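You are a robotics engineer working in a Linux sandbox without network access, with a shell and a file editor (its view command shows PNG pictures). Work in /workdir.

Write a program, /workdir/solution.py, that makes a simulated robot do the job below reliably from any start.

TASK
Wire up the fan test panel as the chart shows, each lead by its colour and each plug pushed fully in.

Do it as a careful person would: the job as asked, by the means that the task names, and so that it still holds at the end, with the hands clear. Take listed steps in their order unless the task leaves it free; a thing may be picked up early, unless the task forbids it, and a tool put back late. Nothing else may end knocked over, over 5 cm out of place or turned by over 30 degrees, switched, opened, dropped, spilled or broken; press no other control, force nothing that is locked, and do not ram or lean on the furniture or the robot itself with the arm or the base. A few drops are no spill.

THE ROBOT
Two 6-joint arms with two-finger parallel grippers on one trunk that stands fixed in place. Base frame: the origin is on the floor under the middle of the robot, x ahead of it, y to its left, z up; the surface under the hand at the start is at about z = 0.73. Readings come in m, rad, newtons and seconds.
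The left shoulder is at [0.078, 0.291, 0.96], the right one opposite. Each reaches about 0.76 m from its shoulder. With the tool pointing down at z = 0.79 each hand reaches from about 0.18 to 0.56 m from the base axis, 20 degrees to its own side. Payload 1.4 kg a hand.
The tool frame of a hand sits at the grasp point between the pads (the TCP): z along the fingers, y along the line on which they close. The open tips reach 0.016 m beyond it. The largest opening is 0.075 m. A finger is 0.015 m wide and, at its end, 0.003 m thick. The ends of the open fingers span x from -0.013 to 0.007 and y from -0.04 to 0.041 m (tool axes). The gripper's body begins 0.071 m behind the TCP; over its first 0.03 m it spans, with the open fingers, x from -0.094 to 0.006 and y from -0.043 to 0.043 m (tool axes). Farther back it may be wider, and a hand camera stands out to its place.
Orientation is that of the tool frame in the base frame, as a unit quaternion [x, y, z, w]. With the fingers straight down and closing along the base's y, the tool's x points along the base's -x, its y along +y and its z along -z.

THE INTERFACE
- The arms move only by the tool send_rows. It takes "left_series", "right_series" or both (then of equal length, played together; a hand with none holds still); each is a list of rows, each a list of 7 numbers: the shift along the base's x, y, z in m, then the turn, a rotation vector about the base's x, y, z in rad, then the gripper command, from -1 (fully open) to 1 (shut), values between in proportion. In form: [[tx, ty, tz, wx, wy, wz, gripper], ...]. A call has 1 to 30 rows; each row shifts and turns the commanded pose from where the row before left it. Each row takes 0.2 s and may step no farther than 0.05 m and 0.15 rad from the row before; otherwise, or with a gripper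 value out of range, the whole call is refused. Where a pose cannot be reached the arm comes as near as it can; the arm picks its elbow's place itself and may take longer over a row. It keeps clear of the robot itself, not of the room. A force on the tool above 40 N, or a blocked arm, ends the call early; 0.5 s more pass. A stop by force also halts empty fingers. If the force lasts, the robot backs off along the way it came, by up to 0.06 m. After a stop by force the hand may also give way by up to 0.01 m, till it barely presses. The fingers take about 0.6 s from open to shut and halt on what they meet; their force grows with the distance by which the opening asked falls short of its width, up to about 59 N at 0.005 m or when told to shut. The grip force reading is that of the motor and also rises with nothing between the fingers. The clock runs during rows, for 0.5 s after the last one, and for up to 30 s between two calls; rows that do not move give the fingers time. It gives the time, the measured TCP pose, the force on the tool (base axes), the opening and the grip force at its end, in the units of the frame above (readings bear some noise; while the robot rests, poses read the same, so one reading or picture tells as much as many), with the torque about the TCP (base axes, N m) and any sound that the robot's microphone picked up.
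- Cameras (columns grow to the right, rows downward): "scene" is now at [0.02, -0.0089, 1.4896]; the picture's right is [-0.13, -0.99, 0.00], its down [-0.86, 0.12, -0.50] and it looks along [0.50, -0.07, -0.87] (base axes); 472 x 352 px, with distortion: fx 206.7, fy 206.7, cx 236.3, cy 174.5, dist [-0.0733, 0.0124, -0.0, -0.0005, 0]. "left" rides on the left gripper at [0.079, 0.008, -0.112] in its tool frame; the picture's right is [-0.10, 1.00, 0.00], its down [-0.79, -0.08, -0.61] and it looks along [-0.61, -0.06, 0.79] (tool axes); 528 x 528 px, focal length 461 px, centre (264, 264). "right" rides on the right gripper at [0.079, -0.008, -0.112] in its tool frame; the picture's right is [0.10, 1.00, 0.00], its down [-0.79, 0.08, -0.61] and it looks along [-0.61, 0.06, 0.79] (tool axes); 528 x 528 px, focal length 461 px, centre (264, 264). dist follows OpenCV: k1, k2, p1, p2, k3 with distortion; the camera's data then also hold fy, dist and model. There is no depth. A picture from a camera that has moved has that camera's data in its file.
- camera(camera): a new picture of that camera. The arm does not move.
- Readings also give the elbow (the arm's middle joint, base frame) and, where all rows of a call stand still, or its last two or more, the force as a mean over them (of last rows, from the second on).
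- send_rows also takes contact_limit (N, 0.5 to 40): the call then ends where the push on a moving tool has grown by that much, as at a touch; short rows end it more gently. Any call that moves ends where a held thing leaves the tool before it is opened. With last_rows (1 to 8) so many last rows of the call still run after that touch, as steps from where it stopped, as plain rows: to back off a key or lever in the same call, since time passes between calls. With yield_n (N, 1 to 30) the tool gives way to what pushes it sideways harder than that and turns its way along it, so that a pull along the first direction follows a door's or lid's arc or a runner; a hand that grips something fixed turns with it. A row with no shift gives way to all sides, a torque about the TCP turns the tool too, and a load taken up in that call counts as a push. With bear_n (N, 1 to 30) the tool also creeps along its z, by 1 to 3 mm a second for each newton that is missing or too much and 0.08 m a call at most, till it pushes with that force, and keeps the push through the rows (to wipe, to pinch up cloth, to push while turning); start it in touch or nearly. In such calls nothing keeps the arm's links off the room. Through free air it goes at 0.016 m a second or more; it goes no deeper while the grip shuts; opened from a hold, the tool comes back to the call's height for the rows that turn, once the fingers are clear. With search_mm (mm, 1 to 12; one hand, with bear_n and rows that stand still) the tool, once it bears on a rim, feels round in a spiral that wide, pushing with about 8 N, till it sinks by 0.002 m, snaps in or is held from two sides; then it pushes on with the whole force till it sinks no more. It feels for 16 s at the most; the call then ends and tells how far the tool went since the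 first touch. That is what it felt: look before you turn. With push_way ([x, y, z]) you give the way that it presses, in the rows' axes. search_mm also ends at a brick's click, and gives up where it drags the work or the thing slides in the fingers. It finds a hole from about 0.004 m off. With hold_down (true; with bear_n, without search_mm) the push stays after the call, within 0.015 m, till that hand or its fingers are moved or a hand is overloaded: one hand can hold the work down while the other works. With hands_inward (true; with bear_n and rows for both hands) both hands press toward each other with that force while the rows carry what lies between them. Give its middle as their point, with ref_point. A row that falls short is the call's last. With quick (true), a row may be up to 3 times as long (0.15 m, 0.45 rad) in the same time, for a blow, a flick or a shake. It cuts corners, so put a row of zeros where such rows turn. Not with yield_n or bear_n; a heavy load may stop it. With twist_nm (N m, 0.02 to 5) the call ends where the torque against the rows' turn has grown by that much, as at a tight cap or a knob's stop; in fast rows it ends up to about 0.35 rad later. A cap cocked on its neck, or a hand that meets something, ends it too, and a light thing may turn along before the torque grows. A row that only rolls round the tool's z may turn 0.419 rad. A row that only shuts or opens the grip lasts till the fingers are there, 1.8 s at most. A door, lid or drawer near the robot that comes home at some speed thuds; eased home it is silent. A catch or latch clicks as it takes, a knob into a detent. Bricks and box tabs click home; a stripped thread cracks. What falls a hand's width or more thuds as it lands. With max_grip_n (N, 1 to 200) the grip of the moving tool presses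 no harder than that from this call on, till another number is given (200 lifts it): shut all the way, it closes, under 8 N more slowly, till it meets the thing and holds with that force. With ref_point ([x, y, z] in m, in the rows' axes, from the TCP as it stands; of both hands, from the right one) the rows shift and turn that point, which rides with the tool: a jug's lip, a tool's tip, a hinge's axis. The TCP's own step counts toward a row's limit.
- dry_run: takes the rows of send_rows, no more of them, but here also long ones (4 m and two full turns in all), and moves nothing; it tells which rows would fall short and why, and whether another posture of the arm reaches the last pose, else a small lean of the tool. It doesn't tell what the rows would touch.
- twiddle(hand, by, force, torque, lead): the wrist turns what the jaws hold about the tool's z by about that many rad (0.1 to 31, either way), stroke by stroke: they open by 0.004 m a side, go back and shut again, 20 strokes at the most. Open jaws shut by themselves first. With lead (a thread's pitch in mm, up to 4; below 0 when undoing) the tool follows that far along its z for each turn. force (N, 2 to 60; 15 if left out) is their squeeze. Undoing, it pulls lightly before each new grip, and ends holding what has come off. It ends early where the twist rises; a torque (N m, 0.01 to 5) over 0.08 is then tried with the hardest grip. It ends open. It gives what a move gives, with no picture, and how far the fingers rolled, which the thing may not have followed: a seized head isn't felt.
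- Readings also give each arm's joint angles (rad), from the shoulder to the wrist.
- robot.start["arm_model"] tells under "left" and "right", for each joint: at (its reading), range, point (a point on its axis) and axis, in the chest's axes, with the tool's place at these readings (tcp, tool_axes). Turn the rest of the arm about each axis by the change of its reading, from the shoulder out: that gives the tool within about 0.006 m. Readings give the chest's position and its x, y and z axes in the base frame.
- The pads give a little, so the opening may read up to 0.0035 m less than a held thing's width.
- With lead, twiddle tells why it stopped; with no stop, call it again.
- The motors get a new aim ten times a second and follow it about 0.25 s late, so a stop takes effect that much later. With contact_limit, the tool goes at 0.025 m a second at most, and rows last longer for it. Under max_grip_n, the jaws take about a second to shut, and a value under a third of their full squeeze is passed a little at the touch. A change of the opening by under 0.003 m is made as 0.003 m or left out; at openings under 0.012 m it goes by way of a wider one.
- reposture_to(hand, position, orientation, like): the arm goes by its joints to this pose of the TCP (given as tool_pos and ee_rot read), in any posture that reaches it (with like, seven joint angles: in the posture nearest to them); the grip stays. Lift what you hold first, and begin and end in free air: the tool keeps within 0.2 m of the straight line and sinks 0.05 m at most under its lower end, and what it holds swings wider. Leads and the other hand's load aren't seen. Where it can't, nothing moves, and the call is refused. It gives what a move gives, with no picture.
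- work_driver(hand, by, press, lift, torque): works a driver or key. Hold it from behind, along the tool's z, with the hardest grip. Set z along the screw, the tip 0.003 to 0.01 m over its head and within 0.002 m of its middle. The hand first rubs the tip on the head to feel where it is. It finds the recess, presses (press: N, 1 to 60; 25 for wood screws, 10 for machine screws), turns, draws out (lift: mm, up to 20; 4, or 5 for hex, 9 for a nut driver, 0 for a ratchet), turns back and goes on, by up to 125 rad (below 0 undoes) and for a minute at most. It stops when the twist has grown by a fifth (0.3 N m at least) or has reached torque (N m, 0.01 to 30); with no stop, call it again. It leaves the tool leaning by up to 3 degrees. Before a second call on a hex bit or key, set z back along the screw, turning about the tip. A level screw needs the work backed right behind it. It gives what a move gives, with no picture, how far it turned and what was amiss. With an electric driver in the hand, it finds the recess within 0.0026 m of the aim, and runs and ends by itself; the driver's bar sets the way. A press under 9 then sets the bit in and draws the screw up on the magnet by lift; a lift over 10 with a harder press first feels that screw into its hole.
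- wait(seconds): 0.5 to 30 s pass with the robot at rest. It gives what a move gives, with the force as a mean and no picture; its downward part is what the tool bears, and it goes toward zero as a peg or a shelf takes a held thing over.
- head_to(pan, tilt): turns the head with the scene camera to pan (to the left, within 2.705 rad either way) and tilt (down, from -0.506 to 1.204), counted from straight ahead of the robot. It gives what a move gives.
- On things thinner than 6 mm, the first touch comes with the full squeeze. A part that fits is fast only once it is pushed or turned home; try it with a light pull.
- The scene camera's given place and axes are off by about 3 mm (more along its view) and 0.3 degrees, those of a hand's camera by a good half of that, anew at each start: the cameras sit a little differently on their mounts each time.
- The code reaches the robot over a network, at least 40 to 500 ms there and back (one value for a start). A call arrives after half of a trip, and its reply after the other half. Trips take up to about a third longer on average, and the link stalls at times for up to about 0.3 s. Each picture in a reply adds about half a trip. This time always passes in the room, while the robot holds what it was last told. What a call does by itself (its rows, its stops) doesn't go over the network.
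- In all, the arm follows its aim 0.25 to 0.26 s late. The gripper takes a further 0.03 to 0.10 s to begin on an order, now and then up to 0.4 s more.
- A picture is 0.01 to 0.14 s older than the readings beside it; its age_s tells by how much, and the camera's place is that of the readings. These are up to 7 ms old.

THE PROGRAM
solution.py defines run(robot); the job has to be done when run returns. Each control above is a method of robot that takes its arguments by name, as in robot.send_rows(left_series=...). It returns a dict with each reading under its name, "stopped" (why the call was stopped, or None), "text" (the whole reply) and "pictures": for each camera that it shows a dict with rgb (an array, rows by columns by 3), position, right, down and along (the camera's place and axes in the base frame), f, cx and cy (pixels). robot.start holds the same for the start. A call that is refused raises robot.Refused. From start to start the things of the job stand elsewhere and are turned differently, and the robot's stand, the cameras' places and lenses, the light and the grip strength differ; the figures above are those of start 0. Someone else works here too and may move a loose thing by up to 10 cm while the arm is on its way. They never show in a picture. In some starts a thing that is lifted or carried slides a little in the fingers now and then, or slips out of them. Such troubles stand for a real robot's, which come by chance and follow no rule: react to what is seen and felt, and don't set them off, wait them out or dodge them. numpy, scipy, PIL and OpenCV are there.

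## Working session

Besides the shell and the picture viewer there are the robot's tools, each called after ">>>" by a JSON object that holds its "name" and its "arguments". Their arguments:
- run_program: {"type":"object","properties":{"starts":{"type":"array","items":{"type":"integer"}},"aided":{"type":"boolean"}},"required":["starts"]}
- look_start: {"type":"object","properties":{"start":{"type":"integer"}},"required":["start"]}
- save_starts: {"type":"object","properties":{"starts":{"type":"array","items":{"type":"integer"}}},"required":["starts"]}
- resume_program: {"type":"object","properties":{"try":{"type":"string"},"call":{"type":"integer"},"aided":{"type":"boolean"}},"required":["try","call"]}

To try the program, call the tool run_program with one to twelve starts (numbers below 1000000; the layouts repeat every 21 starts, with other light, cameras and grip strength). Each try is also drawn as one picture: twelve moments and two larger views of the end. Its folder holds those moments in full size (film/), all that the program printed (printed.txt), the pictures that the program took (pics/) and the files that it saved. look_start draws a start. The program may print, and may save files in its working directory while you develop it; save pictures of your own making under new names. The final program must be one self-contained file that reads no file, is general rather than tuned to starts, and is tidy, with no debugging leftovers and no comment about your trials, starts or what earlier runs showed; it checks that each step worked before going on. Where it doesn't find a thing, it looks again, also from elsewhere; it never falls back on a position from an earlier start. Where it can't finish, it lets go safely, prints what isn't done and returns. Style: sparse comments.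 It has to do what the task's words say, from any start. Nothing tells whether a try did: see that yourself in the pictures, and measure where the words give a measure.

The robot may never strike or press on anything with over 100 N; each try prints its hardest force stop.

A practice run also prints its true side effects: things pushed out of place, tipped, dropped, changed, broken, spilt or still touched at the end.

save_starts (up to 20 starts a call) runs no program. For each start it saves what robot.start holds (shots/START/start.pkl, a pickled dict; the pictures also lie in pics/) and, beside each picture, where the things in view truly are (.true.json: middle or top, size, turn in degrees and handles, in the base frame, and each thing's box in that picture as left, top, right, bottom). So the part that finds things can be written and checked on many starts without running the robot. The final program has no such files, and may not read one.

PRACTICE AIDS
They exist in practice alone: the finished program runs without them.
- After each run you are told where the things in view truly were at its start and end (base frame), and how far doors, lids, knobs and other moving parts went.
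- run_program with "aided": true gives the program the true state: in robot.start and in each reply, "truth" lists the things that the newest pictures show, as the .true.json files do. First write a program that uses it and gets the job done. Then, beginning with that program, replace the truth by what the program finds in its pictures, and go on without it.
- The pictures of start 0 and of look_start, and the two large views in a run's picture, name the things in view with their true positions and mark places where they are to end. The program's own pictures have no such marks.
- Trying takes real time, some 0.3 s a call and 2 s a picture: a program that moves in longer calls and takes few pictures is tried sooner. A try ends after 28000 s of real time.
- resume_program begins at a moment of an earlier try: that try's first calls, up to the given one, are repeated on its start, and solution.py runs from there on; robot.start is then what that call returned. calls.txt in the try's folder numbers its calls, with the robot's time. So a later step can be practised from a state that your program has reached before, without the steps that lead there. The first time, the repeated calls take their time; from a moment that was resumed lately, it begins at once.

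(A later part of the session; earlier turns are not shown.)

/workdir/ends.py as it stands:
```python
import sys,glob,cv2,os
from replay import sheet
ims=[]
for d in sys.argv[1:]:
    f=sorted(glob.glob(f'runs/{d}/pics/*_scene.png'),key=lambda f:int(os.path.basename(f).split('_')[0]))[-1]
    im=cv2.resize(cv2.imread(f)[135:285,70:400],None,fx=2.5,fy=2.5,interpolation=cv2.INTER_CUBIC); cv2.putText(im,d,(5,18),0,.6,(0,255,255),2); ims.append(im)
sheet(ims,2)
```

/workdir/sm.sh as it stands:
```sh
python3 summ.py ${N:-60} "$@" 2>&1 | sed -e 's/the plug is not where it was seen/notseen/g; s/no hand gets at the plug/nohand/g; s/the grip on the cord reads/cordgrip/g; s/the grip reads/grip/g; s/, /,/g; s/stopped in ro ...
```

>>> {"name": "run_program", "arguments": {"starts": [210,212,213,215,216,219,221,223,225,226,228,230]}}

```text
start 210: the program ran to its end; ended at 951 s after 584 calls; force stops 4, the hardest at 40 N; side effects: none; picture: runs/031_start210/film.png
truly, at the start (base frame, m): yellow test lead middle [0.463, 0.369, 0.733]; yellow test plug middle [0.562, 0.457, 0.736], turned -59.0 degrees; yellow test plug middle [0.597, 0.399, 0.736], turned -59.0 degrees; red test lead middle [0.346, 0.304, 0.734]; red test plug middle [0.471, 0.32, 0.738], turned 105.0 degrees; red test plug middle [0.464, 0.263, 0.736], turned 65.0 degrees; green test lead middle [0.36, 0.2, 0.733]; green test plug middle [0.493, 0.172, 0.736], turned -112.0 degrees; green test plug middle [0.467, 0.123, 0.736], turned -112.0 degrees; black test lead middle [0.347, 0.0, 0.733]; black test plug middle [0.476, 0.041, 0.736], turned -87.0 degrees; black test plug middle [0.479, -0.027, 0.736], turned -87.0 degrees; white test lead middle [0.299, -0.183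, 0.734]; white test plug middle [0.421, -0.092, 0.736], turned -62.0 degrees; white test plug middle [0.408, -0.162, 0.737], turned -56.0 degrees; blue test lead middle [0.265, -0.274, 0.734]
truly, at the end (base frame, m): yellow test lead middle [0.471, 0.052, 0.771]; yellow test plug middle [0.536, 0.115, 0.772], turned -91.0 degrees; yellow test plug middle [0.536, -0.074, 0.772], turned -92.0 degrees; red test lead middle [0.478, 0.179, 0.774]; red test plug middle [0.536, 0.305, 0.772], turned 90.0 degrees; red test plug middle [0.536, 0.195, 0.772], turned 90.0 degrees; green test lead middle [0.429, -0.001, 0.751]; green test plug middle [0.536, 0.075, 0.772], turned -90.0 degrees; green test plug middle [0.536, -0.115, 0.772], turned -91.0 degrees; black test lead middle [0.474, -0.165, 0.765]; black test plug middle [0.536, -0.195, 0.772], turned -91.0 degrees; black test plug middle [0.536, -0.304, 0.772], turned -92.0 degrees; white test lead middle [0.434, 0.03, 0.749]; white test plug middle [0.536, 0.155, 0.772], turned -90.0 degrees; white test plug middle [0.536, -0.035, 0.772], turned -90.0 degrees; blue test lead middle [0.474, 0.078, 0.768]
All leads are wired.

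start 212: the program ran to its end; ended at 1130 s after 783 calls; force stops 6, the hardest at 40 N; side effects: none; picture: runs/031_start212/film.png
truly, at the start (base frame, m): yellow test lead middle [0.346, 0.46, 0.733]; yellow test plug middle [0.48, 0.452, 0.736], turned -108.0 degrees; yellow test plug middle [0.46, 0.387, 0.736], turned -108.0 degrees; red test lead middle [0.316, 0.264, 0.733]; red test plug middle [0.449, 0.288, 0.736], turned -94.0 degrees; red test plug middle [0.444, 0.22, 0.736], turned -94.0 degrees; green test lead middle [0.266, 0.125, 0.734]; green test plug middle [0.401, 0.137, 0.736], turned -100.0 degrees; green test plug middle [0.39, 0.07, 0.736], turned -102.0 degrees; black test lead middle [0.347, 0.082, 0.733]; black test plug middle [0.482, 0.069, 0.736], turned -110.0 degrees; black test plug middle [0.458, 0.006, 0.736], turned -110.0 degrees; white test lead middle [0.35, -0.074, 0.733]; white test plug middle [0.479, -0.033, 0.736], turned -87.0 degrees; white test plug middle [0.482, -0.101, 0.736], turned -87.0 degrees; blue test lead middle [0.3, -0.278, 0.733]
truly, at the end (base frame, m): yellow test lead middle [0.44, 0.047, 0.769]; yellow test plug middle [0.536, 0.115, 0.772], turned -90.0 degrees; yellow test plug middle [0.536, -0.075, 0.772], turned 89.0 degrees; red test lead middle [0.409, 0.253, 0.75]; red test plug middle [0.536, 0.305, 0.772], turned -90.0 degrees; red test plug middle [0.536, 0.195, 0.772], turned -90.0 degrees; green test lead middle [0.415, -0.012, 0.75]; green test plug middle [0.536, 0.075, 0.772], turned -90.0 degrees; green test plug middle [0.536, -0.115, 0.772], turned -90.0 degrees; black test lead middle [0.409, -0.247, 0.749]; black test plug middle [0.536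, -0.195, 0.772], turned -90.0 degrees; black test plug middle [0.536, -0.305, 0.772], turned -90.0 degrees; white test lead middle [0.414, 0.059, 0.75]; white test plug middle [0.536, 0.155, 0.772], turned -90.0 degrees; white test plug middle [0.536, -0.035, 0.772], turned -90.0 degrees; blue test lead middle [0.451, 0.138, 0.767]
All leads are wired.

start 213: the program ran to its end; ended at 826 s after 589 calls; force stops 2, the hardest at 40 N; side effects: none; picture: runs/031_start213/film.png
truly, at the start (base frame, m): yellow test lead middle [0.383, 0.489, 0.733]; yellow test plug middle [0.524, 0.494, 0.736], turned -52.0 degrees; red test lead middle [0.334, 0.416, 0.733]; red test plug middle [0.468, 0.433, 0.736], turned -97.0 degrees; red test plug middle [0.459, 0.366, 0.736], turned -97.0 degrees; green test lead middle [0.312, 0.274, 0.733]; green test plug middle [0.446, 0.288, 0.736], turned -99.0 degrees; green test plug middle [0.436, 0.221, 0.736], turned -99.0 degrees; black test lead middle [0.365, 0.157, 0.733]; black test plug middle [0.5, 0.167, 0.736], turned -100.0 degrees; black test plug middle [0.488, 0.1, 0.736], turned -100.0 degrees; white test lead middle [0.304, -0.026, 0.733]; white test plug middle [0.42, 0.042, 0.736], turned -74.0 degrees; white test plug middle [0.439, -0.023, 0.736], turned -74.0 degrees; blue test lead middle [0.294, -0.182, 0.735]; blue test plug middle [0.384, -0.078, 0.736], turned -48.0 degrees
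truly, at the end (base frame, m): yellow test lead middle [0.439, 0.173, 0.766]; yellow test plug middle [0.536, 0.265, 0.772], turned -90.0 degrees; yellow test plug middle [0.536, 0.075, 0.772], turned 89.0 degrees; red test lead middle [0.409, 0.404, 0.751]; red test plug middle [0.536, 0.455, 0.772], turned -90.0 degrees; red test plug middle [0.536, 0.345, 0.772], turned -90.0 degrees; green test lead middle [0.436, 0.129, 0.756]; green test plug middle [0.536, 0.225, 0.772], turned 90.0 degrees; green test plug middle [0.536, 0.035, 0.772], turned 90.0 degrees; black test lead middle [0.412, -0.081, 0.751]; black test plug middle [0.536, -0.045, 0.772], turned -90.0 degrees; black test plug middle [0.536, -0.155, 0.772], turned -90.0 degrees; white test lead middle [0.449, 0.227, 0.76]; white test plug middle [0.536, 0.305, 0.772], turned -90.0 degrees; white test plug middle [0.536, 0.115, 0.772], turned -91.0 degrees; blue test lead middle [0.464, 0.289, 0.766]
All leads are wired.

start 215: the program ran to its end; ended at 1000 s after 633 calls; force stops 0; side effects: none; picture: runs/031_start215/film.png
truly, at the start (base frame, m): yellow test lead middle [0.259, 0.522, 0.733]; yellow test plug middle [0.393, 0.536, 0.736], turned -98.0 degrees; yellow test plug middle [0.383, 0.469, 0.736], turned -98.0 degrees; red test lead middle [0.238, 0.308, 0.732]; red test plug middle [0.372, 0.33, 0.736], turned -95.0 degrees; red test plug middle [0.363, 0.263, 0.736], turned -95.0 degrees; green test lead middle [0.346, 0.338, 0.733]; green test plug middle [0.476, 0.372, 0.736], turned -90.0 degrees; green test plug middle [0.477, 0.304, 0.736], turned -90.0 degrees; black test lead middle [0.337, 0.198, 0.733]; black test plug middle [0.47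, 0.219, 0.736], turned -96.0 degrees; black test plug middle [0.464, 0.151, 0.736], turned -96.0 degrees; white test lead middle [0.339, -0.019, 0.733]; white test plug middle [0.433, 0.082, 0.736], turned -55.0 degrees; white test plug middle [0.463, 0.02, 0.736], turned -56.0 degrees; blue test lead middle [0.292, -0.109, 0.734]
truly, at the end (base frame, m): yellow test lead middle [0.447, 0.145, 0.76]; yellow test plug middle [0.536, 0.265, 0.772], turned -89.0 degrees; yellow test plug middle [0.536, 0.075, 0.772], turned 89.0 degrees; red test lead middle [0.409, 0.394, 0.749]; red test plug middle [0.536, 0.455, 0.772], turned -90.0 degrees; red test plug middle [0.536, 0.345, 0.772], turned -90.0 degrees; green test lead middle [0.465, 0.136, 0.753]; green test plug middle [0.536, 0.225, 0.772], turned 132.0 degrees; green test plug middle [0.536, 0.035, 0.772], turned 90.0 degrees; black test lead middle [0.426, -0.117, 0.754]; black test plug middle [0.536, -0.045, 0.772], turned -90.0 degrees; black test plug middle [0.536, -0.155, 0.772], turned -90.0 degrees; white test lead middle [0.414, 0.206, 0.749]; white test plug middle [0.536, 0.305, 0.772], turned -90.0 degrees; white test plug middle [0.536, 0.115, 0.772], turned -90.0 degrees; blue test lead middle [0.423, 0.282, 0.754]
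All leads are wired.

start 216: the program ran to its end; ended at 738 s after 454 calls; force stops 0; side effects: none; picture: runs/031_start216/film.png
truly, at the start (base frame, m): yellow test lead middle [0.388, 0.541, 0.733]; yellow test plug middle [0.516, 0.499, 0.736], turned -123.0 degrees; yellow test plug middle [0.479, 0.442, 0.736], turned -123.0 degrees; red test lead middle [0.271, 0.214, 0.733]; red test plug middle [0.367, 0.308, 0.736], turned -60.0 degrees; red test plug middle [0.401, 0.249, 0.736], turned -60.0 degrees; green test lead middle [0.368, 0.161, 0.733]; green test plug middle [0.479, 0.238, 0.736], turned -70.0 degrees; green test plug middle [0.502, 0.175, 0.736], turned -70.0 degrees; black test lead middle [0.336, 0.057, 0.733]; black test plug middle [0.488, 0.082, 0.736], turned -83.0 degrees; black test plug middle [0.44, 0.013, 0.736], turned -91.0 degrees; white test lead middle [0.341, -0.057, 0.733]; white test plug middle [0.471, -0.021, 0.736], turned -85.0 degrees; white test plug middle [0.472, -0.087, 0.736], turned -91.0 degrees; blue test lead middle [0.304, -0.097, 0.734]
truly, at the end (base frame, m): yellow test lead middle [0.448, 0.066, 0.756]; yellow test plug middle [0.536, 0.165, 0.772], turned -90.0 degrees; yellow test plug middle [0.536, -0.025, 0.772], turned -90.0 degrees; red test lead middle [0.409, 0.301, 0.75]; red test plug middle [0.536, 0.355, 0.772], turned -90.0 degrees; red test plug middle [0.536, 0.245, 0.772], turned -90.0 degrees; green test lead middle [0.423, 0.055, 0.755]; green test plug middle [0.536, 0.125, 0.772], turned -90.0 degrees; green test plug middle [0.536, -0.065, 0.772], turned -90.0 degrees; black test lead middle [0.409, -0.196, 0.75]; black test plug middle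 [0.536, -0.145, 0.772], turned -90.0 degrees; black test plug middle [0.536, -0.255, 0.772], turned -90.0 degrees; white test lead middle [0.419, 0.089, 0.75]; white test plug middle [0.536, 0.205, 0.772], turned -89.0 degrees; white test plug middle [0.536, 0.015, 0.772], turned -90.0 degrees; blue test lead middle [0.464, 0.19, 0.76]
All leads are wired.

start 219: the program ran to its end; ended at 890 s after 533 calls; force stops 0; side effects: none; picture: runs/031_start219/film.png
truly, at the start (base frame, m): yellow test lead middle [0.278, 0.407, 0.734]; yellow test plug middle [0.407, 0.433, 0.736], turned -90.0 degrees; yellow test plug middle [0.41, 0.377, 0.736], turned -91.0 degrees; red test lead middle [0.304, 0.317, 0.734]; red test plug middle [0.443, 0.31, 0.736], turned -104.0 degrees; red test plug middle [0.416, 0.251, 0.736], turned -105.0 degrees; green test lead middle [0.269, 0.238, 0.734]; green test plug middle [0.389, 0.188, 0.736], turned -128.0 degrees; green test plug middle [0.36, 0.135, 0.736], turned -125.0 degrees; black test lead middle [0.27, 0.07, 0.733]; black test plug middle [0.404, 0.067, 0.736], turned -106.0 degrees; black test plug middle [0.386, 0.002, 0.736], turned -106.0 degrees; white test lead middle [0.311, -0.052, 0.733]; white test plug middle [0.446, -0.054, 0.736], turned -105.0 degrees; white test plug middle [0.428, -0.119, 0.736], turned -105.0 degrees; blue test lead middle [0.308, -0.215, 0.733]
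truly, at the end (base frame, m): yellow test lead middle [0.389, 0.064, 0.763]; yellow test plug middle [0.486, 0.165, 0.772], turned -90.0 degrees; yellow test plug middle [0.486, -0.025, 0.772], turned -90.0 degrees; red test lead middle [0.373, 0.26, 0.749]; red test plug middle [0.486, 0.355, 0.772], turned -90.0 degrees; red test plug middle [0.486, 0.245, 0.772], turned -91.0 degrees; green test lead middle [0.402, 0.07, 0.759]; green test plug middle [0.486, 0.125, 0.772], turned -91.0 degrees; green test plug middle [0.486, -0.065, 0.772], turned -90.0 degrees; black test lead middle [0.359, -0.199, 0.749]; black test plug middle [0.486, -0.145, 0.772], turned -90.0 degrees; black test plug middle [0.486, -0.255, 0.772], turned -90.0 degrees; white test lead middle [0.374, 0.1, 0.759]; white test plug middle [0.486, 0.205, 0.772], turned -90.0 degrees; white test plug middle [0.486, 0.015, 0.772], turned -90.0 degrees; blue test lead middle [0.406, 0.193, 0.763]
All leads are wired.

start 221: the program ran to its end; ended at 945 s after 484 calls; force stops 0; side effects: none; picture: runs/031_start221/film.png
truly, at the start (base frame, m): yellow test lead middle [0.329, 0.505, 0.734]; yellow test plug middle [0.433, 0.591, 0.736], turned -65.0 degrees; yellow test plug middle [0.461, 0.529, 0.736], turned -69.0 degrees; red test lead middle [0.292, 0.405, 0.734]; red test plug middle [0.422, 0.425, 0.736], turned -98.0 degrees; red test plug middle [0.421, 0.357, 0.736], turned -95.0 degrees; green test lead middle [0.261, 0.164, 0.733]; green test plug middle [0.378, 0.23, 0.736], turned -75.0 degrees; green test plug middle [0.396, 0.164, 0.736], turned -75.0 degrees; black test lead middle [0.364, 0.163, 0.733]; black test plug middle [0.475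, 0.24, 0.736], turned -70.0 degrees; black test plug middle [0.498, 0.176, 0.736], turned -70.0 degrees; white test lead middle [0.296, 0.027, 0.733]; white test plug middle [0.419, 0.084, 0.736], turned -80.0 degrees; white test plug middle [0.431, 0.017, 0.736], turned -80.0 degrees; blue test lead middle [0.278, -0.074, 0.733]
truly, at the end (base frame, m): yellow test lead middle [0.448, 0.189, 0.76]; yellow test plug middle [0.536, 0.265, 0.772], turned -90.0 degrees; yellow test plug middle [0.536, 0.075, 0.772], turned 89.0 degrees; red test lead middle [0.465, 0.326, 0.758]; red test plug middle [0.536, 0.455, 0.772], turned -89.0 degrees; red test plug middle [0.536, 0.345, 0.772], turned -90.0 degrees; green test lead middle [0.455, 0.104, 0.754]; green test plug middle [0.536, 0.035, 0.772], turned -90.0 degrees; green test plug middle [0.536, 0.225, 0.772], turned -90.0 degrees; black test lead middle [0.459, -0.034, 0.756]; black test plug middle [0.536, -0.045, 0.772], turned -90.0 degrees; black test plug middle [0.536, -0.155, 0.772], turned -91.0 degrees; white test lead middle [0.429, 0.171, 0.751]; white test plug middle [0.536, 0.305, 0.772], turned -89.0 degrees; white test plug middle [0.536, 0.115, 0.772], turned -90.0 degrees; blue test lead middle [0.461, 0.294, 0.765]
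All leads are wired.

start 223: the program ran to its end; ended at 986 s after 527 calls; force stops 7, the hardest at 40 N; side effects: none; picture: runs/031_start223/film.png
truly, at the start (base frame, m): yellow test lead middle [0.347, 0.465, 0.733]; yellow test plug middle [0.481, 0.478, 0.736], turned -99.0 degrees; yellow test plug middle [0.471, 0.411, 0.736], turned -99.0 degrees; red test lead middle [0.304, 0.343, 0.733]; red test plug middle [0.436, 0.37, 0.736], turned -93.0 degrees; red test plug middle [0.433, 0.302, 0.736], turned -93.0 degrees; green test lead middle [0.344, 0.2, 0.734]; green test plug middle [0.467, 0.255, 0.736], turned -78.0 degrees; green test plug middle [0.479, 0.189, 0.736], turned -82.0 degrees; black test lead middle [0.323, 0.117, 0.734]; black test plug middle [0.449, 0.123, 0.736], turned -99.0 degrees; black test plug middle [0.453, 0.063, 0.736], turned -100.0 degrees; white test lead middle [0.33, -0.025, 0.733]; white test plug middle [0.464, -0.009, 0.736], turned -98.0 degrees; white test plug middle [0.454, -0.076, 0.736], turned -98.0 degrees; blue test lead middle [0.324, -0.167, 0.733]
truly, at the end (base frame, m): yellow test lead middle [0.437, 0.112, 0.759]; yellow test plug middle [0.536, 0.215, 0.772], turned -90.0 degrees; yellow test plug middle [0.536, 0.025, 0.772], turned 90.0 degrees; red test lead middle [0.41, 0.352, 0.748]; red test plug middle [0.536, 0.405, 0.772], turned -90.0 degrees; red test plug middle [0.536, 0.295, 0.772], turned -90.0 degrees; green test lead middle [0.421, 0.104, 0.75]; green test plug middle [0.536, 0.175, 0.772], turned -90.0 degrees; green test plug middle [0.536, -0.015, 0.772], turned -91.0 degrees; black test lead middle [0.417, -0.128, 0.761]; black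 test plug middle [0.536, -0.095, 0.772], turned -90.0 degrees; black test plug middle [0.536, -0.205, 0.772], turned -90.0 degrees; white test lead middle [0.453, 0.139, 0.755]; white test plug middle [0.536, 0.255, 0.772], turned -90.0 degrees; white test plug middle [0.536, 0.065, 0.772], turned -90.0 degrees; blue test lead middle [0.425, 0.225, 0.753]
All leads are wired.

start 225: the program ran to its end; ended at 1045 s after 669 calls; force stops 14, the hardest at 40 N; side effects: none; picture: runs/031_start225/film.png
truly, at the start (base frame, m): yellow test lead middle [0.386, 0.424, 0.733]; yellow test plug middle [0.508, 0.482, 0.736], turned -79.0 degrees; yellow test plug middle [0.521, 0.415, 0.736], turned -79.0 degrees; red test lead middle [0.309, 0.267, 0.733]; red test plug middle [0.428, 0.332, 0.736], turned -76.0 degrees; red test plug middle [0.444, 0.266, 0.736], turned -76.0 degrees; green test lead middle [0.354, 0.145, 0.733]; green test plug middle [0.469, 0.215, 0.736], turned -73.0 degrees; green test plug middle [0.488, 0.149, 0.736], turned -73.0 degrees; black test lead middle [0.284, 0.048, 0.734]; black test plug middle [0.416, 0.092, 0.736], turned -86.0 degrees; black test plug middle [0.41, 0.03, 0.736], turned -81.0 degrees; white test lead middle [0.359, -0.037, 0.734]; white test plug middle [0.493, -0.033, 0.736], turned -102.0 degrees; white test plug middle [0.479, -0.101, 0.736], turned -104.0 degrees; blue test lead middle [0.284, -0.188, 0.733]
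truly, at the end (base frame, m): yellow test lead middle [0.431, 0.062, 0.759]; yellow test plug middle [0.536, 0.165, 0.772], turned -90.0 degrees; yellow test plug middle [0.536, -0.025, 0.772], turned 89.0 degrees; red test lead middle [0.409, 0.297, 0.751]; red test plug middle [0.536, 0.355, 0.772], turned -90.0 degrees; red test plug middle [0.536, 0.245, 0.772], turned -90.0 degrees; green test lead middle [0.414, 0.028, 0.751]; green test plug middle [0.536, 0.125, 0.772], turned -90.0 degrees; green test plug middle [0.536, -0.065, 0.772], turned -91.0 degrees; black test lead middle [0.502, -0.121, 0.75]; black test plug middle [0.536, -0.145, 0.772], turned -90.0 degrees; black test plug middle [0.536, -0.255, 0.772], turned -91.0 degrees; white test lead middle [0.517, 0.05, 0.766]; white test plug middle [0.536, 0.205, 0.772], turned -89.0 degrees; white test plug middle [0.536, 0.015, 0.772], turned -90.0 degrees; blue test lead middle [0.436, 0.187, 0.765]
All leads are wired.

start 226: the program ran to its end; ended at 723 s after 494 calls; force stops 0; side effects: none; picture: runs/031_start226/film.png
truly, at the start (base frame, m): yellow test lead middle [0.261, 0.645, 0.733]; yellow test plug middle [0.386, 0.594, 0.736], turned -127.0 degrees; yellow test plug middle [0.345, 0.54, 0.736], turned -127.0 degrees; red test lead middle [0.259, 0.484, 0.733]; red test plug middle [0.39, 0.452, 0.736], turned -118.0 degrees; red test plug middle [0.358, 0.392, 0.736], turned -118.0 degrees; green test lead middle [0.31, 0.311, 0.733]; green test plug middle [0.436, 0.356, 0.736], turned -85.0 degrees; green test plug middle [0.443, 0.288, 0.736], turned -85.0 degrees; black test lead middle [0.323, 0.219, 0.733]; black test plug middle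 [0.457, 0.235, 0.736], turned -98.0 degrees; black test plug middle [0.447, 0.167, 0.736], turned -98.0 degrees; white test lead middle [0.314, 0.076, 0.734]; white test plug middle [0.454, 0.098, 0.736], turned -94.0 degrees; white test plug middle [0.433, 0.034, 0.736], turned -94.0 degrees; blue test lead middle [0.293, -0.006, 0.734]
truly, at the end (base frame, m): yellow test lead middle [0.443, 0.194, 0.761]; yellow test plug middle [0.536, 0.315, 0.772], turned -90.0 degrees; yellow test plug middle [0.536, 0.125, 0.772], turned 90.0 degrees; red test lead middle [0.409, 0.451, 0.75]; red test plug middle [0.536, 0.505, 0.772], turned -90.0 degrees; red test plug middle [0.536, 0.395, 0.772], turned -90.0 degrees; green test lead middle [0.419, 0.203, 0.75]; green test plug middle [0.536, 0.275, 0.772], turned -90.0 degrees; green test plug middle [0.536, 0.085, 0.772], turned -91.0 degrees; black test lead middle [0.421, -0.044, 0.757]; black test plug middle [0.536, 0.005, 0.772], turned -90.0 degrees; black test plug middle [0.536, -0.105, 0.772], turned 90.0 degrees; white test lead middle [0.417, 0.243, 0.749]; white test plug middle [0.536, 0.355, 0.772], turned -90.0 degrees; white test plug middle [0.536, 0.165, 0.772], turned -90.0 degrees; blue test lead middle [0.425, 0.333, 0.758]
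All leads are wired.

start 228: the program ran to its end; ended at 877 s after 543 calls; force stops 4, the hardest at 40 N; side effects: none; picture: runs/031_start228/film.png
truly, at the start (base frame, m): yellow test lead middle [0.36, 0.55, 0.733]; yellow test plug middle [0.479, 0.487, 0.736], turned -104.0 degrees; red test lead middle [0.239, 0.316, 0.732]; red test plug middle [0.369, 0.352, 0.736], turned -89.0 degrees; red test plug middle [0.37, 0.284, 0.736], turned -89.0 degrees; green test lead middle [0.358, 0.297, 0.733]; green test plug middle [0.492, 0.318, 0.736], turned -100.0 degrees; green test plug middle [0.48, 0.251, 0.736], turned -100.0 degrees; black test lead middle [0.321, 0.179, 0.733]; black test plug middle [0.454, 0.158, 0.736], turned -113.0 degrees; black test plug middle [0.427, 0.096, 0.736], turned -113.0 degrees; white test lead middle [0.32, -0.063, 0.734]; white test plug middle [0.45, 0.015, 0.736], turned -69.0 degrees; white test plug middle [0.436, -0.06, 0.736], turned -64.0 degrees; blue test lead middle [0.262, -0.156, 0.733]; blue test plug middle [0.382, -0.118, 0.737], turned -93.0 degrees
truly, at the end (base frame, m): yellow test lead middle [0.436, 0.116, 0.763]; yellow test plug middle [0.536, 0.215, 0.772], turned -90.0 degrees; yellow test plug middle [0.536, 0.025, 0.772], turned 90.0 degrees; red test lead middle [0.409, 0.353, 0.75]; red test plug middle [0.536, 0.405, 0.772], turned -90.0 degrees; red test plug middle [0.536, 0.295, 0.772], turned -90.0 degrees; green test lead middle [0.457, 0.067, 0.755]; green test plug middle [0.536, 0.175, 0.772], turned -89.0 degrees; green test plug middle [0.536, -0.015, 0.772], turned 50.0 degrees; black test lead middle [0.421, -0.107, 0.755]; black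 test plug middle [0.536, -0.095, 0.772], turned -90.0 degrees; black test plug middle [0.536, -0.205, 0.772], turned -90.0 degrees; white test lead middle [0.423, 0.136, 0.747]; white test plug middle [0.536, 0.255, 0.772], turned -90.0 degrees; white test plug middle [0.536, 0.065, 0.772], turned -89.0 degrees; blue test lead middle [0.427, 0.234, 0.76]
All leads are wired.

start 230: the program ran to its end; ended at 691 s after 440 calls; force stops 6, the hardest at 40 N; side effects: none; picture: runs/031_start230/film.png
truly, at the start (base frame, m): yellow test lead middle [0.366, 0.483, 0.733]; yellow test plug middle [0.496, 0.516, 0.736], turned -91.0 degrees; yellow test plug middle [0.496, 0.448, 0.736], turned -91.0 degrees; red test lead middle [0.285, 0.308, 0.733]; red test plug middle [0.408, 0.363, 0.736], turned -81.0 degrees; red test plug middle [0.419, 0.296, 0.736], turned -81.0 degrees; green test lead middle [0.327, 0.158, 0.733]; green test plug middle [0.423, 0.248, 0.736], turned -63.0 degrees; green test plug middle [0.46, 0.191, 0.736], turned -61.0 degrees; black test lead middle [0.318, 0.096, 0.734]; black test plug middle [0.448, 0.112, 0.736], turned -92.0 degrees; black test plug middle [0.446, 0.052, 0.736], turned -99.0 degrees; white test lead middle [0.32, -0.045, 0.734]; white test plug middle [0.443, 0.01, 0.736], turned -82.0 degrees; white test plug middle [0.454, -0.057, 0.737], turned -82.0 degrees; blue test lead middle [0.354, -0.092, 0.733]
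truly, at the end (base frame, m): yellow test lead middle [0.437, 0.113, 0.757]; yellow test plug middle [0.536, 0.215, 0.772], turned -90.0 degrees; yellow test plug middle [0.536, 0.025, 0.772], turned 90.0 degrees; red test lead middle [0.409, 0.353, 0.75]; red test plug middle [0.536, 0.405, 0.772], turned -90.0 degrees; red test plug middle [0.536, 0.295, 0.772], turned -90.0 degrees; green test lead middle [0.418, 0.099, 0.751]; green test plug middle [0.536, 0.175, 0.772], turned -90.0 degrees; green test plug middle [0.536, -0.015, 0.772], turned -90.0 degrees; black test lead middle [0.409, -0.147, 0.75]; black test plug middle [0.536, -0.095, 0.772], turned -90.0 degrees; black test plug middle [0.536, -0.205, 0.772], turned -90.0 degrees; white test lead middle [0.419, 0.137, 0.75]; white test plug middle [0.536, 0.255, 0.772], turned -89.0 degrees; white test plug middle [0.536, 0.065, 0.772], turned -90.0 degrees; blue test lead middle [0.424, 0.23, 0.754]
All leads are wired.
```

```bash
cd /workdir && python3 ends.py $(cd runs; ls -d 031_*) && N=1100 sh sm.sh $(cd runs; ls -d 031_*) 2>&1 | cut -c1-1100; grep -l FAULT runs/031_*/notes.txt
```

```text
031_start210 black white green red yellow blue orange ::  #15 black[-57,-26] t s =>B|#39 black[-75,27] t s =>RUN|#69 white[-119,-157] slid t s =>LOW|#98 white[-73,-73] !notseen|#104 white[-82,-71]C moveC[-90,40]|#123 white[-88,37] t =>1|#147 green[-69,118]C moveC[-90,0]|#164 green[-91,-1] t s =>HIGH|#189 green[-52,177] !the plug sits badly in the fingers|#202 green[-94,166]C moveC[-70,100]|#217 green[-32,96] t s =>3|#247 red[-74,258] t s =>IN|#268 red[-69,330]C moveC[-150,280]|#282 red[-194,322] t s =>L|#307 yellow[21,464] t s =>2|#338 yellow[-7,353] !cordgrip 0.7 mm|#350 yellow[-8,352] moveC[-90,40]|#369 yellow[-126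,240] t s =>MID|#404 blue[-135,-290] hoist[-100,-75] t s =>COM|#449 blue[-112,-32] t s s =>N|#481 orange[-163,-334] t slid t s =>AUX|#539 orange[-128,-405] t s =>A 23
031_start212 black red white green yellow blue orange ::  #15 black[-79,1] t t s =>B|#58 black[-68,75] t t s s s =>RUN|#100 red[-93,220] t s =>IN|#123 red[-87,290] t s =>L|#148 white[-56,-32] t s =>1|#174 white[-55,-106] t s s s =>LOW|#202 green[-177,-209] t s =>HIGH|#230 green[-136,144]C moveC[-70,100]|#248 green[-106,115] t s =>3|#277 yellow[-57,450] t s s s =>2|#320 yellow[-67,375] t s =>MID|#354 blue[-100,-258] hoist[-100,-55] t s s s s =>COM|#407 blue[-102,-223]C moveC[-130,80]|#427 blue[-90,74]C slid !the lead is caught|#462 blue[-102,74]C !notseen|#474 blue[-103,88] !notseen|#480 blue[-107,97]C !the cord is not where it was seen|#506 blue[-113,93] !notseen hoist[-100,145] slid !the pin is not where it seems to be|#563 blue[-85,-16] t slid t slid !the pin is not where it seems to be|#616 blue[-83,-1]C moveC[-150,-120]|#633 blue[-148,-119] t s s s =>COM|#677 blue[-188,111]C moveC[-150,160]|#694 blue[-164,178] t s =>N|#717 orange[-187,-311] slid t s =>AUX|#744 orange[-177,-391] t s =>A 26
031_start213 black white green yellow red blue orange ::  #15 black[-51,-52] slid t slid t slid t slid t slid t slid t slid !the pin did not find the socket|#113 black[-93,-320]C moveC[-110,-360]|#130 black[-97,-368] !FORCEr|#140 black[-96,-368] t s =>B|#164 black[-110,-92]C moveC[-150,-80]|#183 black[-184,-40] t s =>RUN|#213 white[-103,-174]C moveC[-110,-100]|#232 white[-108,-101] t s =>LOW|#259 white[-121,-171] t s =>1|#286 green[-84,119]C moveC[-130,60]|#303 green[-145,61] t s s =>3|#330 green[-76,141] t s =>HIGH|#356 yellow[-58,406] t s =>2|#379 yellow[-7,338] t s =>MID|#416 red[-77,214] slid t s =>IN|#438 red[-68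,282] t s =>L|#461 blue[-133,-263] hoist[-100,-115] t s =>COM|#499 blue[-151,-233] t s =>N|#531 orange[-52,-262] t =>AUX|#552 orange[-47,-332] t =>A 21
031_start215 black red white green yellow blue orange ::  #15 black[-67,67] t s s s =>RUN|#55 black[-80,8] t s =>B|#79 red[-164,179] t s =>L|#106 red[-177,106] t s =>IN|#138 white[-105,-61] t s =>1|#160 white[-73,-133] t s =>LOW|#193 green[-51,218] t s =>3|#224 green[-50,155]C moveC[-150,60] !no loose green plug was found !no loose green plug was found slid hoist[-100,-65] slid !the plug has turned in the fingers|#334 green[-56,69] t s =>3|#361 green[-151,205] t s =>HIGH|#392 yellow[-143,385] t s =>2|#424 yellow[-156,322] t s =>MID|#459 blue[-115,-222]C moveC[-170,-20]|#479 blue[-175,-6] hoist[-100,245] t s =>N|#524 blue[-113,124] !notseen|#532 blue[-100,88] t s =>COM|#561 orange[-137,-333] t s =>AUX|#590 orange[-148,-408] t s =>A 19
031_start216 black white green red blue orange yellow ::  #15 black[-96,-37] t s =>B|#37 black[-55,37] t s =>RUN|#60 white[-65,-70] t s =>1|#85 white[-68,-144] t s =>LOW|#108 green[-35,129] t s =>HIGH|#133 green[-59,197] t s =>3|#156 red[-138,205] t s =>IN|#179 red[-172,271] t s =>L|#203 blue[-170,-302]C moveC[-130,-120]|#222 blue[-126,-128] hoist[-100,-95] t s =>COM|#267 blue[-133,-176] t s =>N|#292 orange[-101,-345] t s =>AUX|#318 orange[-129,-410] t s =>A|#340 yellow[-28,441] t s =>2|#366 yellow[-56,378] t slid !the pin is not where it seems to be|#399 yellow[-74,-99]C moveC[-110,-120]|#416 yellow[-121,-155] slid t s =>MID 18
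031_start219 black white green yellow red blue orange ::  #15 black[-101,-52] t s =>B|#35 black[-97,16] t s =>RUN|#61 white[-33,-107] t s =>1|#83 white[-25,-198] !cordgrip 12.0 mm|#96 white[-61,-167] t s =>LOW|#116 green[-129,78] t s =>HIGH|#140 green[-28,141]C !nohand|#144 green[-27,141]C moveC[-130,180] !the lead is caught|#165 green[-61,117] t s =>3|#200 yellow[-79,383] t slid t s =>2|#246 yellow[-101,320] t s =>MID|#281 red[-89,218] t slid t s =>L|#328 red[-8,125]C moveC[-70,180]|#346 red[-77,171] t s =>IN|#369 blue[-49,-284] hoist[-100,-75] t s =>COM|#406 blue[-111,-230]C moveC[-90,-60]|#424 blue[-85,-93] t s =>N|#458 orange[14,-405] t s =>AUX|#496 orange[-15,-463] t s =>A 20
031_start221 black red white green yellow blue orange ::  #15 black[-62,94] t s =>RUN|#44 black[-69,19] t s =>B|#72 red[-115,274] t s =>L|#92 red[-115,206] t =>IN|#112 white[-107,-102] t s =>1|#144 white[-87,-161]C moveC[-150,-140]|#160 white[-107,-212] !the plug sits badly in the fingers|#177 white[-109,-209]C moveC[-70,-80]|#198 white[-79,-91] t s =>LOW|#232 green[-62,90]C moveC[-130,20]|#248 green[-130,42] t s =>HIGH|#271 green[-54,88] t s =>3|#295 yellow[-105,449] t s =>2|#321 yellow[-76,372] t s =>MID|#350 blue[-136,-283] hoist[-100,-15] t s =>COM|#384 blue[-159,-145] t s =>N|#416 orange[-57,-293] slid t s =>AUX|#448 orange[-34,-364] t =>A 19
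031_start223 black white green yellow red blue orange ::  #15 black[-83,-39] t s =>B|#37 black[-71,46]C moveC[-110,-20] !the lead is caught|#57 black[-173,-91]C slid t s =>RUN|#86 white[-71,-113] slid t s =>1|#109 white[-87,-182] t s =>LOW|#134 green[-15,103] t s =>HIGH|#165 green[-62,164] t s s s s s s =>3(no snap)|#202 again 3 0.002 s s s s s s !the plug sits badly in the fingers|#228 green[-61,97] t s =>3|#258 yellow[-55,376] t s =>2|#280 yellow[-63,297] slid t s =>MID|#306 red[-100,267] t s =>L|#324 red[-102,197] t s =>IN|#346 blue[-82,-230]C moveC[-170,-20] !the lead is caught|#365 blue[-98,-224] hoist[-100,265] t s s =>N|#407 blue[-104,173]C moveC[-70,140]|#427 blue[-71,135] t s =>COM|#449 orange[-115,-376] slid t s s =>AUX|#487 orange[-76,-442] t s =>A 20
031_start225 black white green yellow red blue orange ::  #15 black[-127,-19] t s =>B|#44 black[-128,43] t s =>RUN|#71 white[-22,-195] !notseen|#77 white[-31,-136]C !cordgrip 0.0 mm|#91 white[-52,-119] t s s s =>1|#129 white[-47,92] t t slid slid !the plug has turned in the fingers|#181 white[-69,39]C moveC[-150,0] !the lead is caught|#203 white[-69,30] t slid t s s =>LOW|#245 green[-49,106] t s =>HIGH|#271 green[-72,172] t s =>3|#297 yellow[-29,435] t s =>2|#326 yellow[-27,352] t s =>MID|#365 red[-92,219] t s =>IN|#397 red[-109,286] slid t s =>L|#435 blue[-118,-247] hoist[-100,-55] t s s s s s s =>COM(no snap)|#496 again COM 0.002 s s s s s s !the plug does not go home|#523 blue[-90,22]C moveC[-110,120]|#540 blue[-107,73] slid t s =>COM|#564 blue[-121,-125] t s s =>N|#602 orange[-115,-337] slid t s s s =>AUX|#635 orange[-78,-405] t s =>A 22
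031_start226 black white green red yellow blue orange ::  #17 black[-80,33] t s =>RUN|#41 black[-85,-42] slid t slid !the plug sits badly in the fingers|#72 black[-101,-318]C !the cord is not where it was seen|#80 black[-94,-318]C !the cord is not where it was seen|#88 black[-92,-311] t s =>B|#112 white[-82,-103] t s =>1|#140 white[-80,-179] t s =>LOW|#165 green[-94,89] t s =>HIGH|#190 green[-85,182] t s =>3|#212 red[-148,245] t s =>L|#237 red[-184,178] t s =>IN|#263 yellow[-156,389] t =>2|#287 yellow[-191,336] t s =>MID|#313 blue[-163,-260]C moveC[-130,20]|#330 blue[-149,53] hoist[-100,265] t s =>N|#376 blue[-152,181]C moveC[-150,140]|#393 blue[-159,89] t =>COM|#417 orange[-75,-345] t s =>AUX|#448 orange[-105,-402] t s =>A 20
031_start228 black white green red yellow blue orange ::  #15 black[-110,-9] slid t s s s s s =>B|#48 black[-100,45] t s =>RUN|#84 white[-87,-80] t s =>1|#118 white[-88,-187] t s =>LOW|#153 green[-44,215] t s =>3|#177 green[-60,159]C moveC[-90,0]|#196 green[-47,145] t s =>HIGH|#225 red[-166,184] !FORCEl|#233 red[-167,252]C moveC[-130,300]|#250 red[-123,299] t s =>L|#273 red[-162,160] t s =>IN|#294 yellow[-44,450] t s =>2|#315 yellow[-53,371] t =>MID|#346 blue[-136,-288] hoist[-100,-115] !the lead is caught|#364 blue[-128,-282]C moveC[-110,-140]|#383 blue[-90,-125] hoist[-100,145] t s =>COM|#425 blue[-49,-64]C moveC[-90,160]|#445 blue[-116,62] t s =>N|#468 orange[-45,-288] t s =>AUX|#492 orange[-92,-276] !the plug sits badly in the fingers|#505 orange[-109,-275] t s =>A 22
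031_start230 black white green yellow red blue orange ::  #15 black[-90,-50] slid t s s =>B|#41 black[-95,16] slid t s =>RUN|#67 white[-93,-88] t s =>1|#90 white[-89,-160] t s s s s s s =>LOW|#128 green[-78,97] t =>HIGH|#155 green[-115,158] t s =>3|#179 yellow[-45,417] t s =>2|#209 yellow[-43,342] t s =>MID|#244 red[-128,266] t s =>L|#267 red[-115,188] t s =>IN|#289 blue[-71,-272]C moveC[-90,-140]|#308 blue[-81,-114] hoist[-100,145] t s =>COM|#343 blue[-133,129] t s =>N|#366 orange[-69,-351] t s =>AUX|#398 orange[-86,-421] t s =>A 16
```

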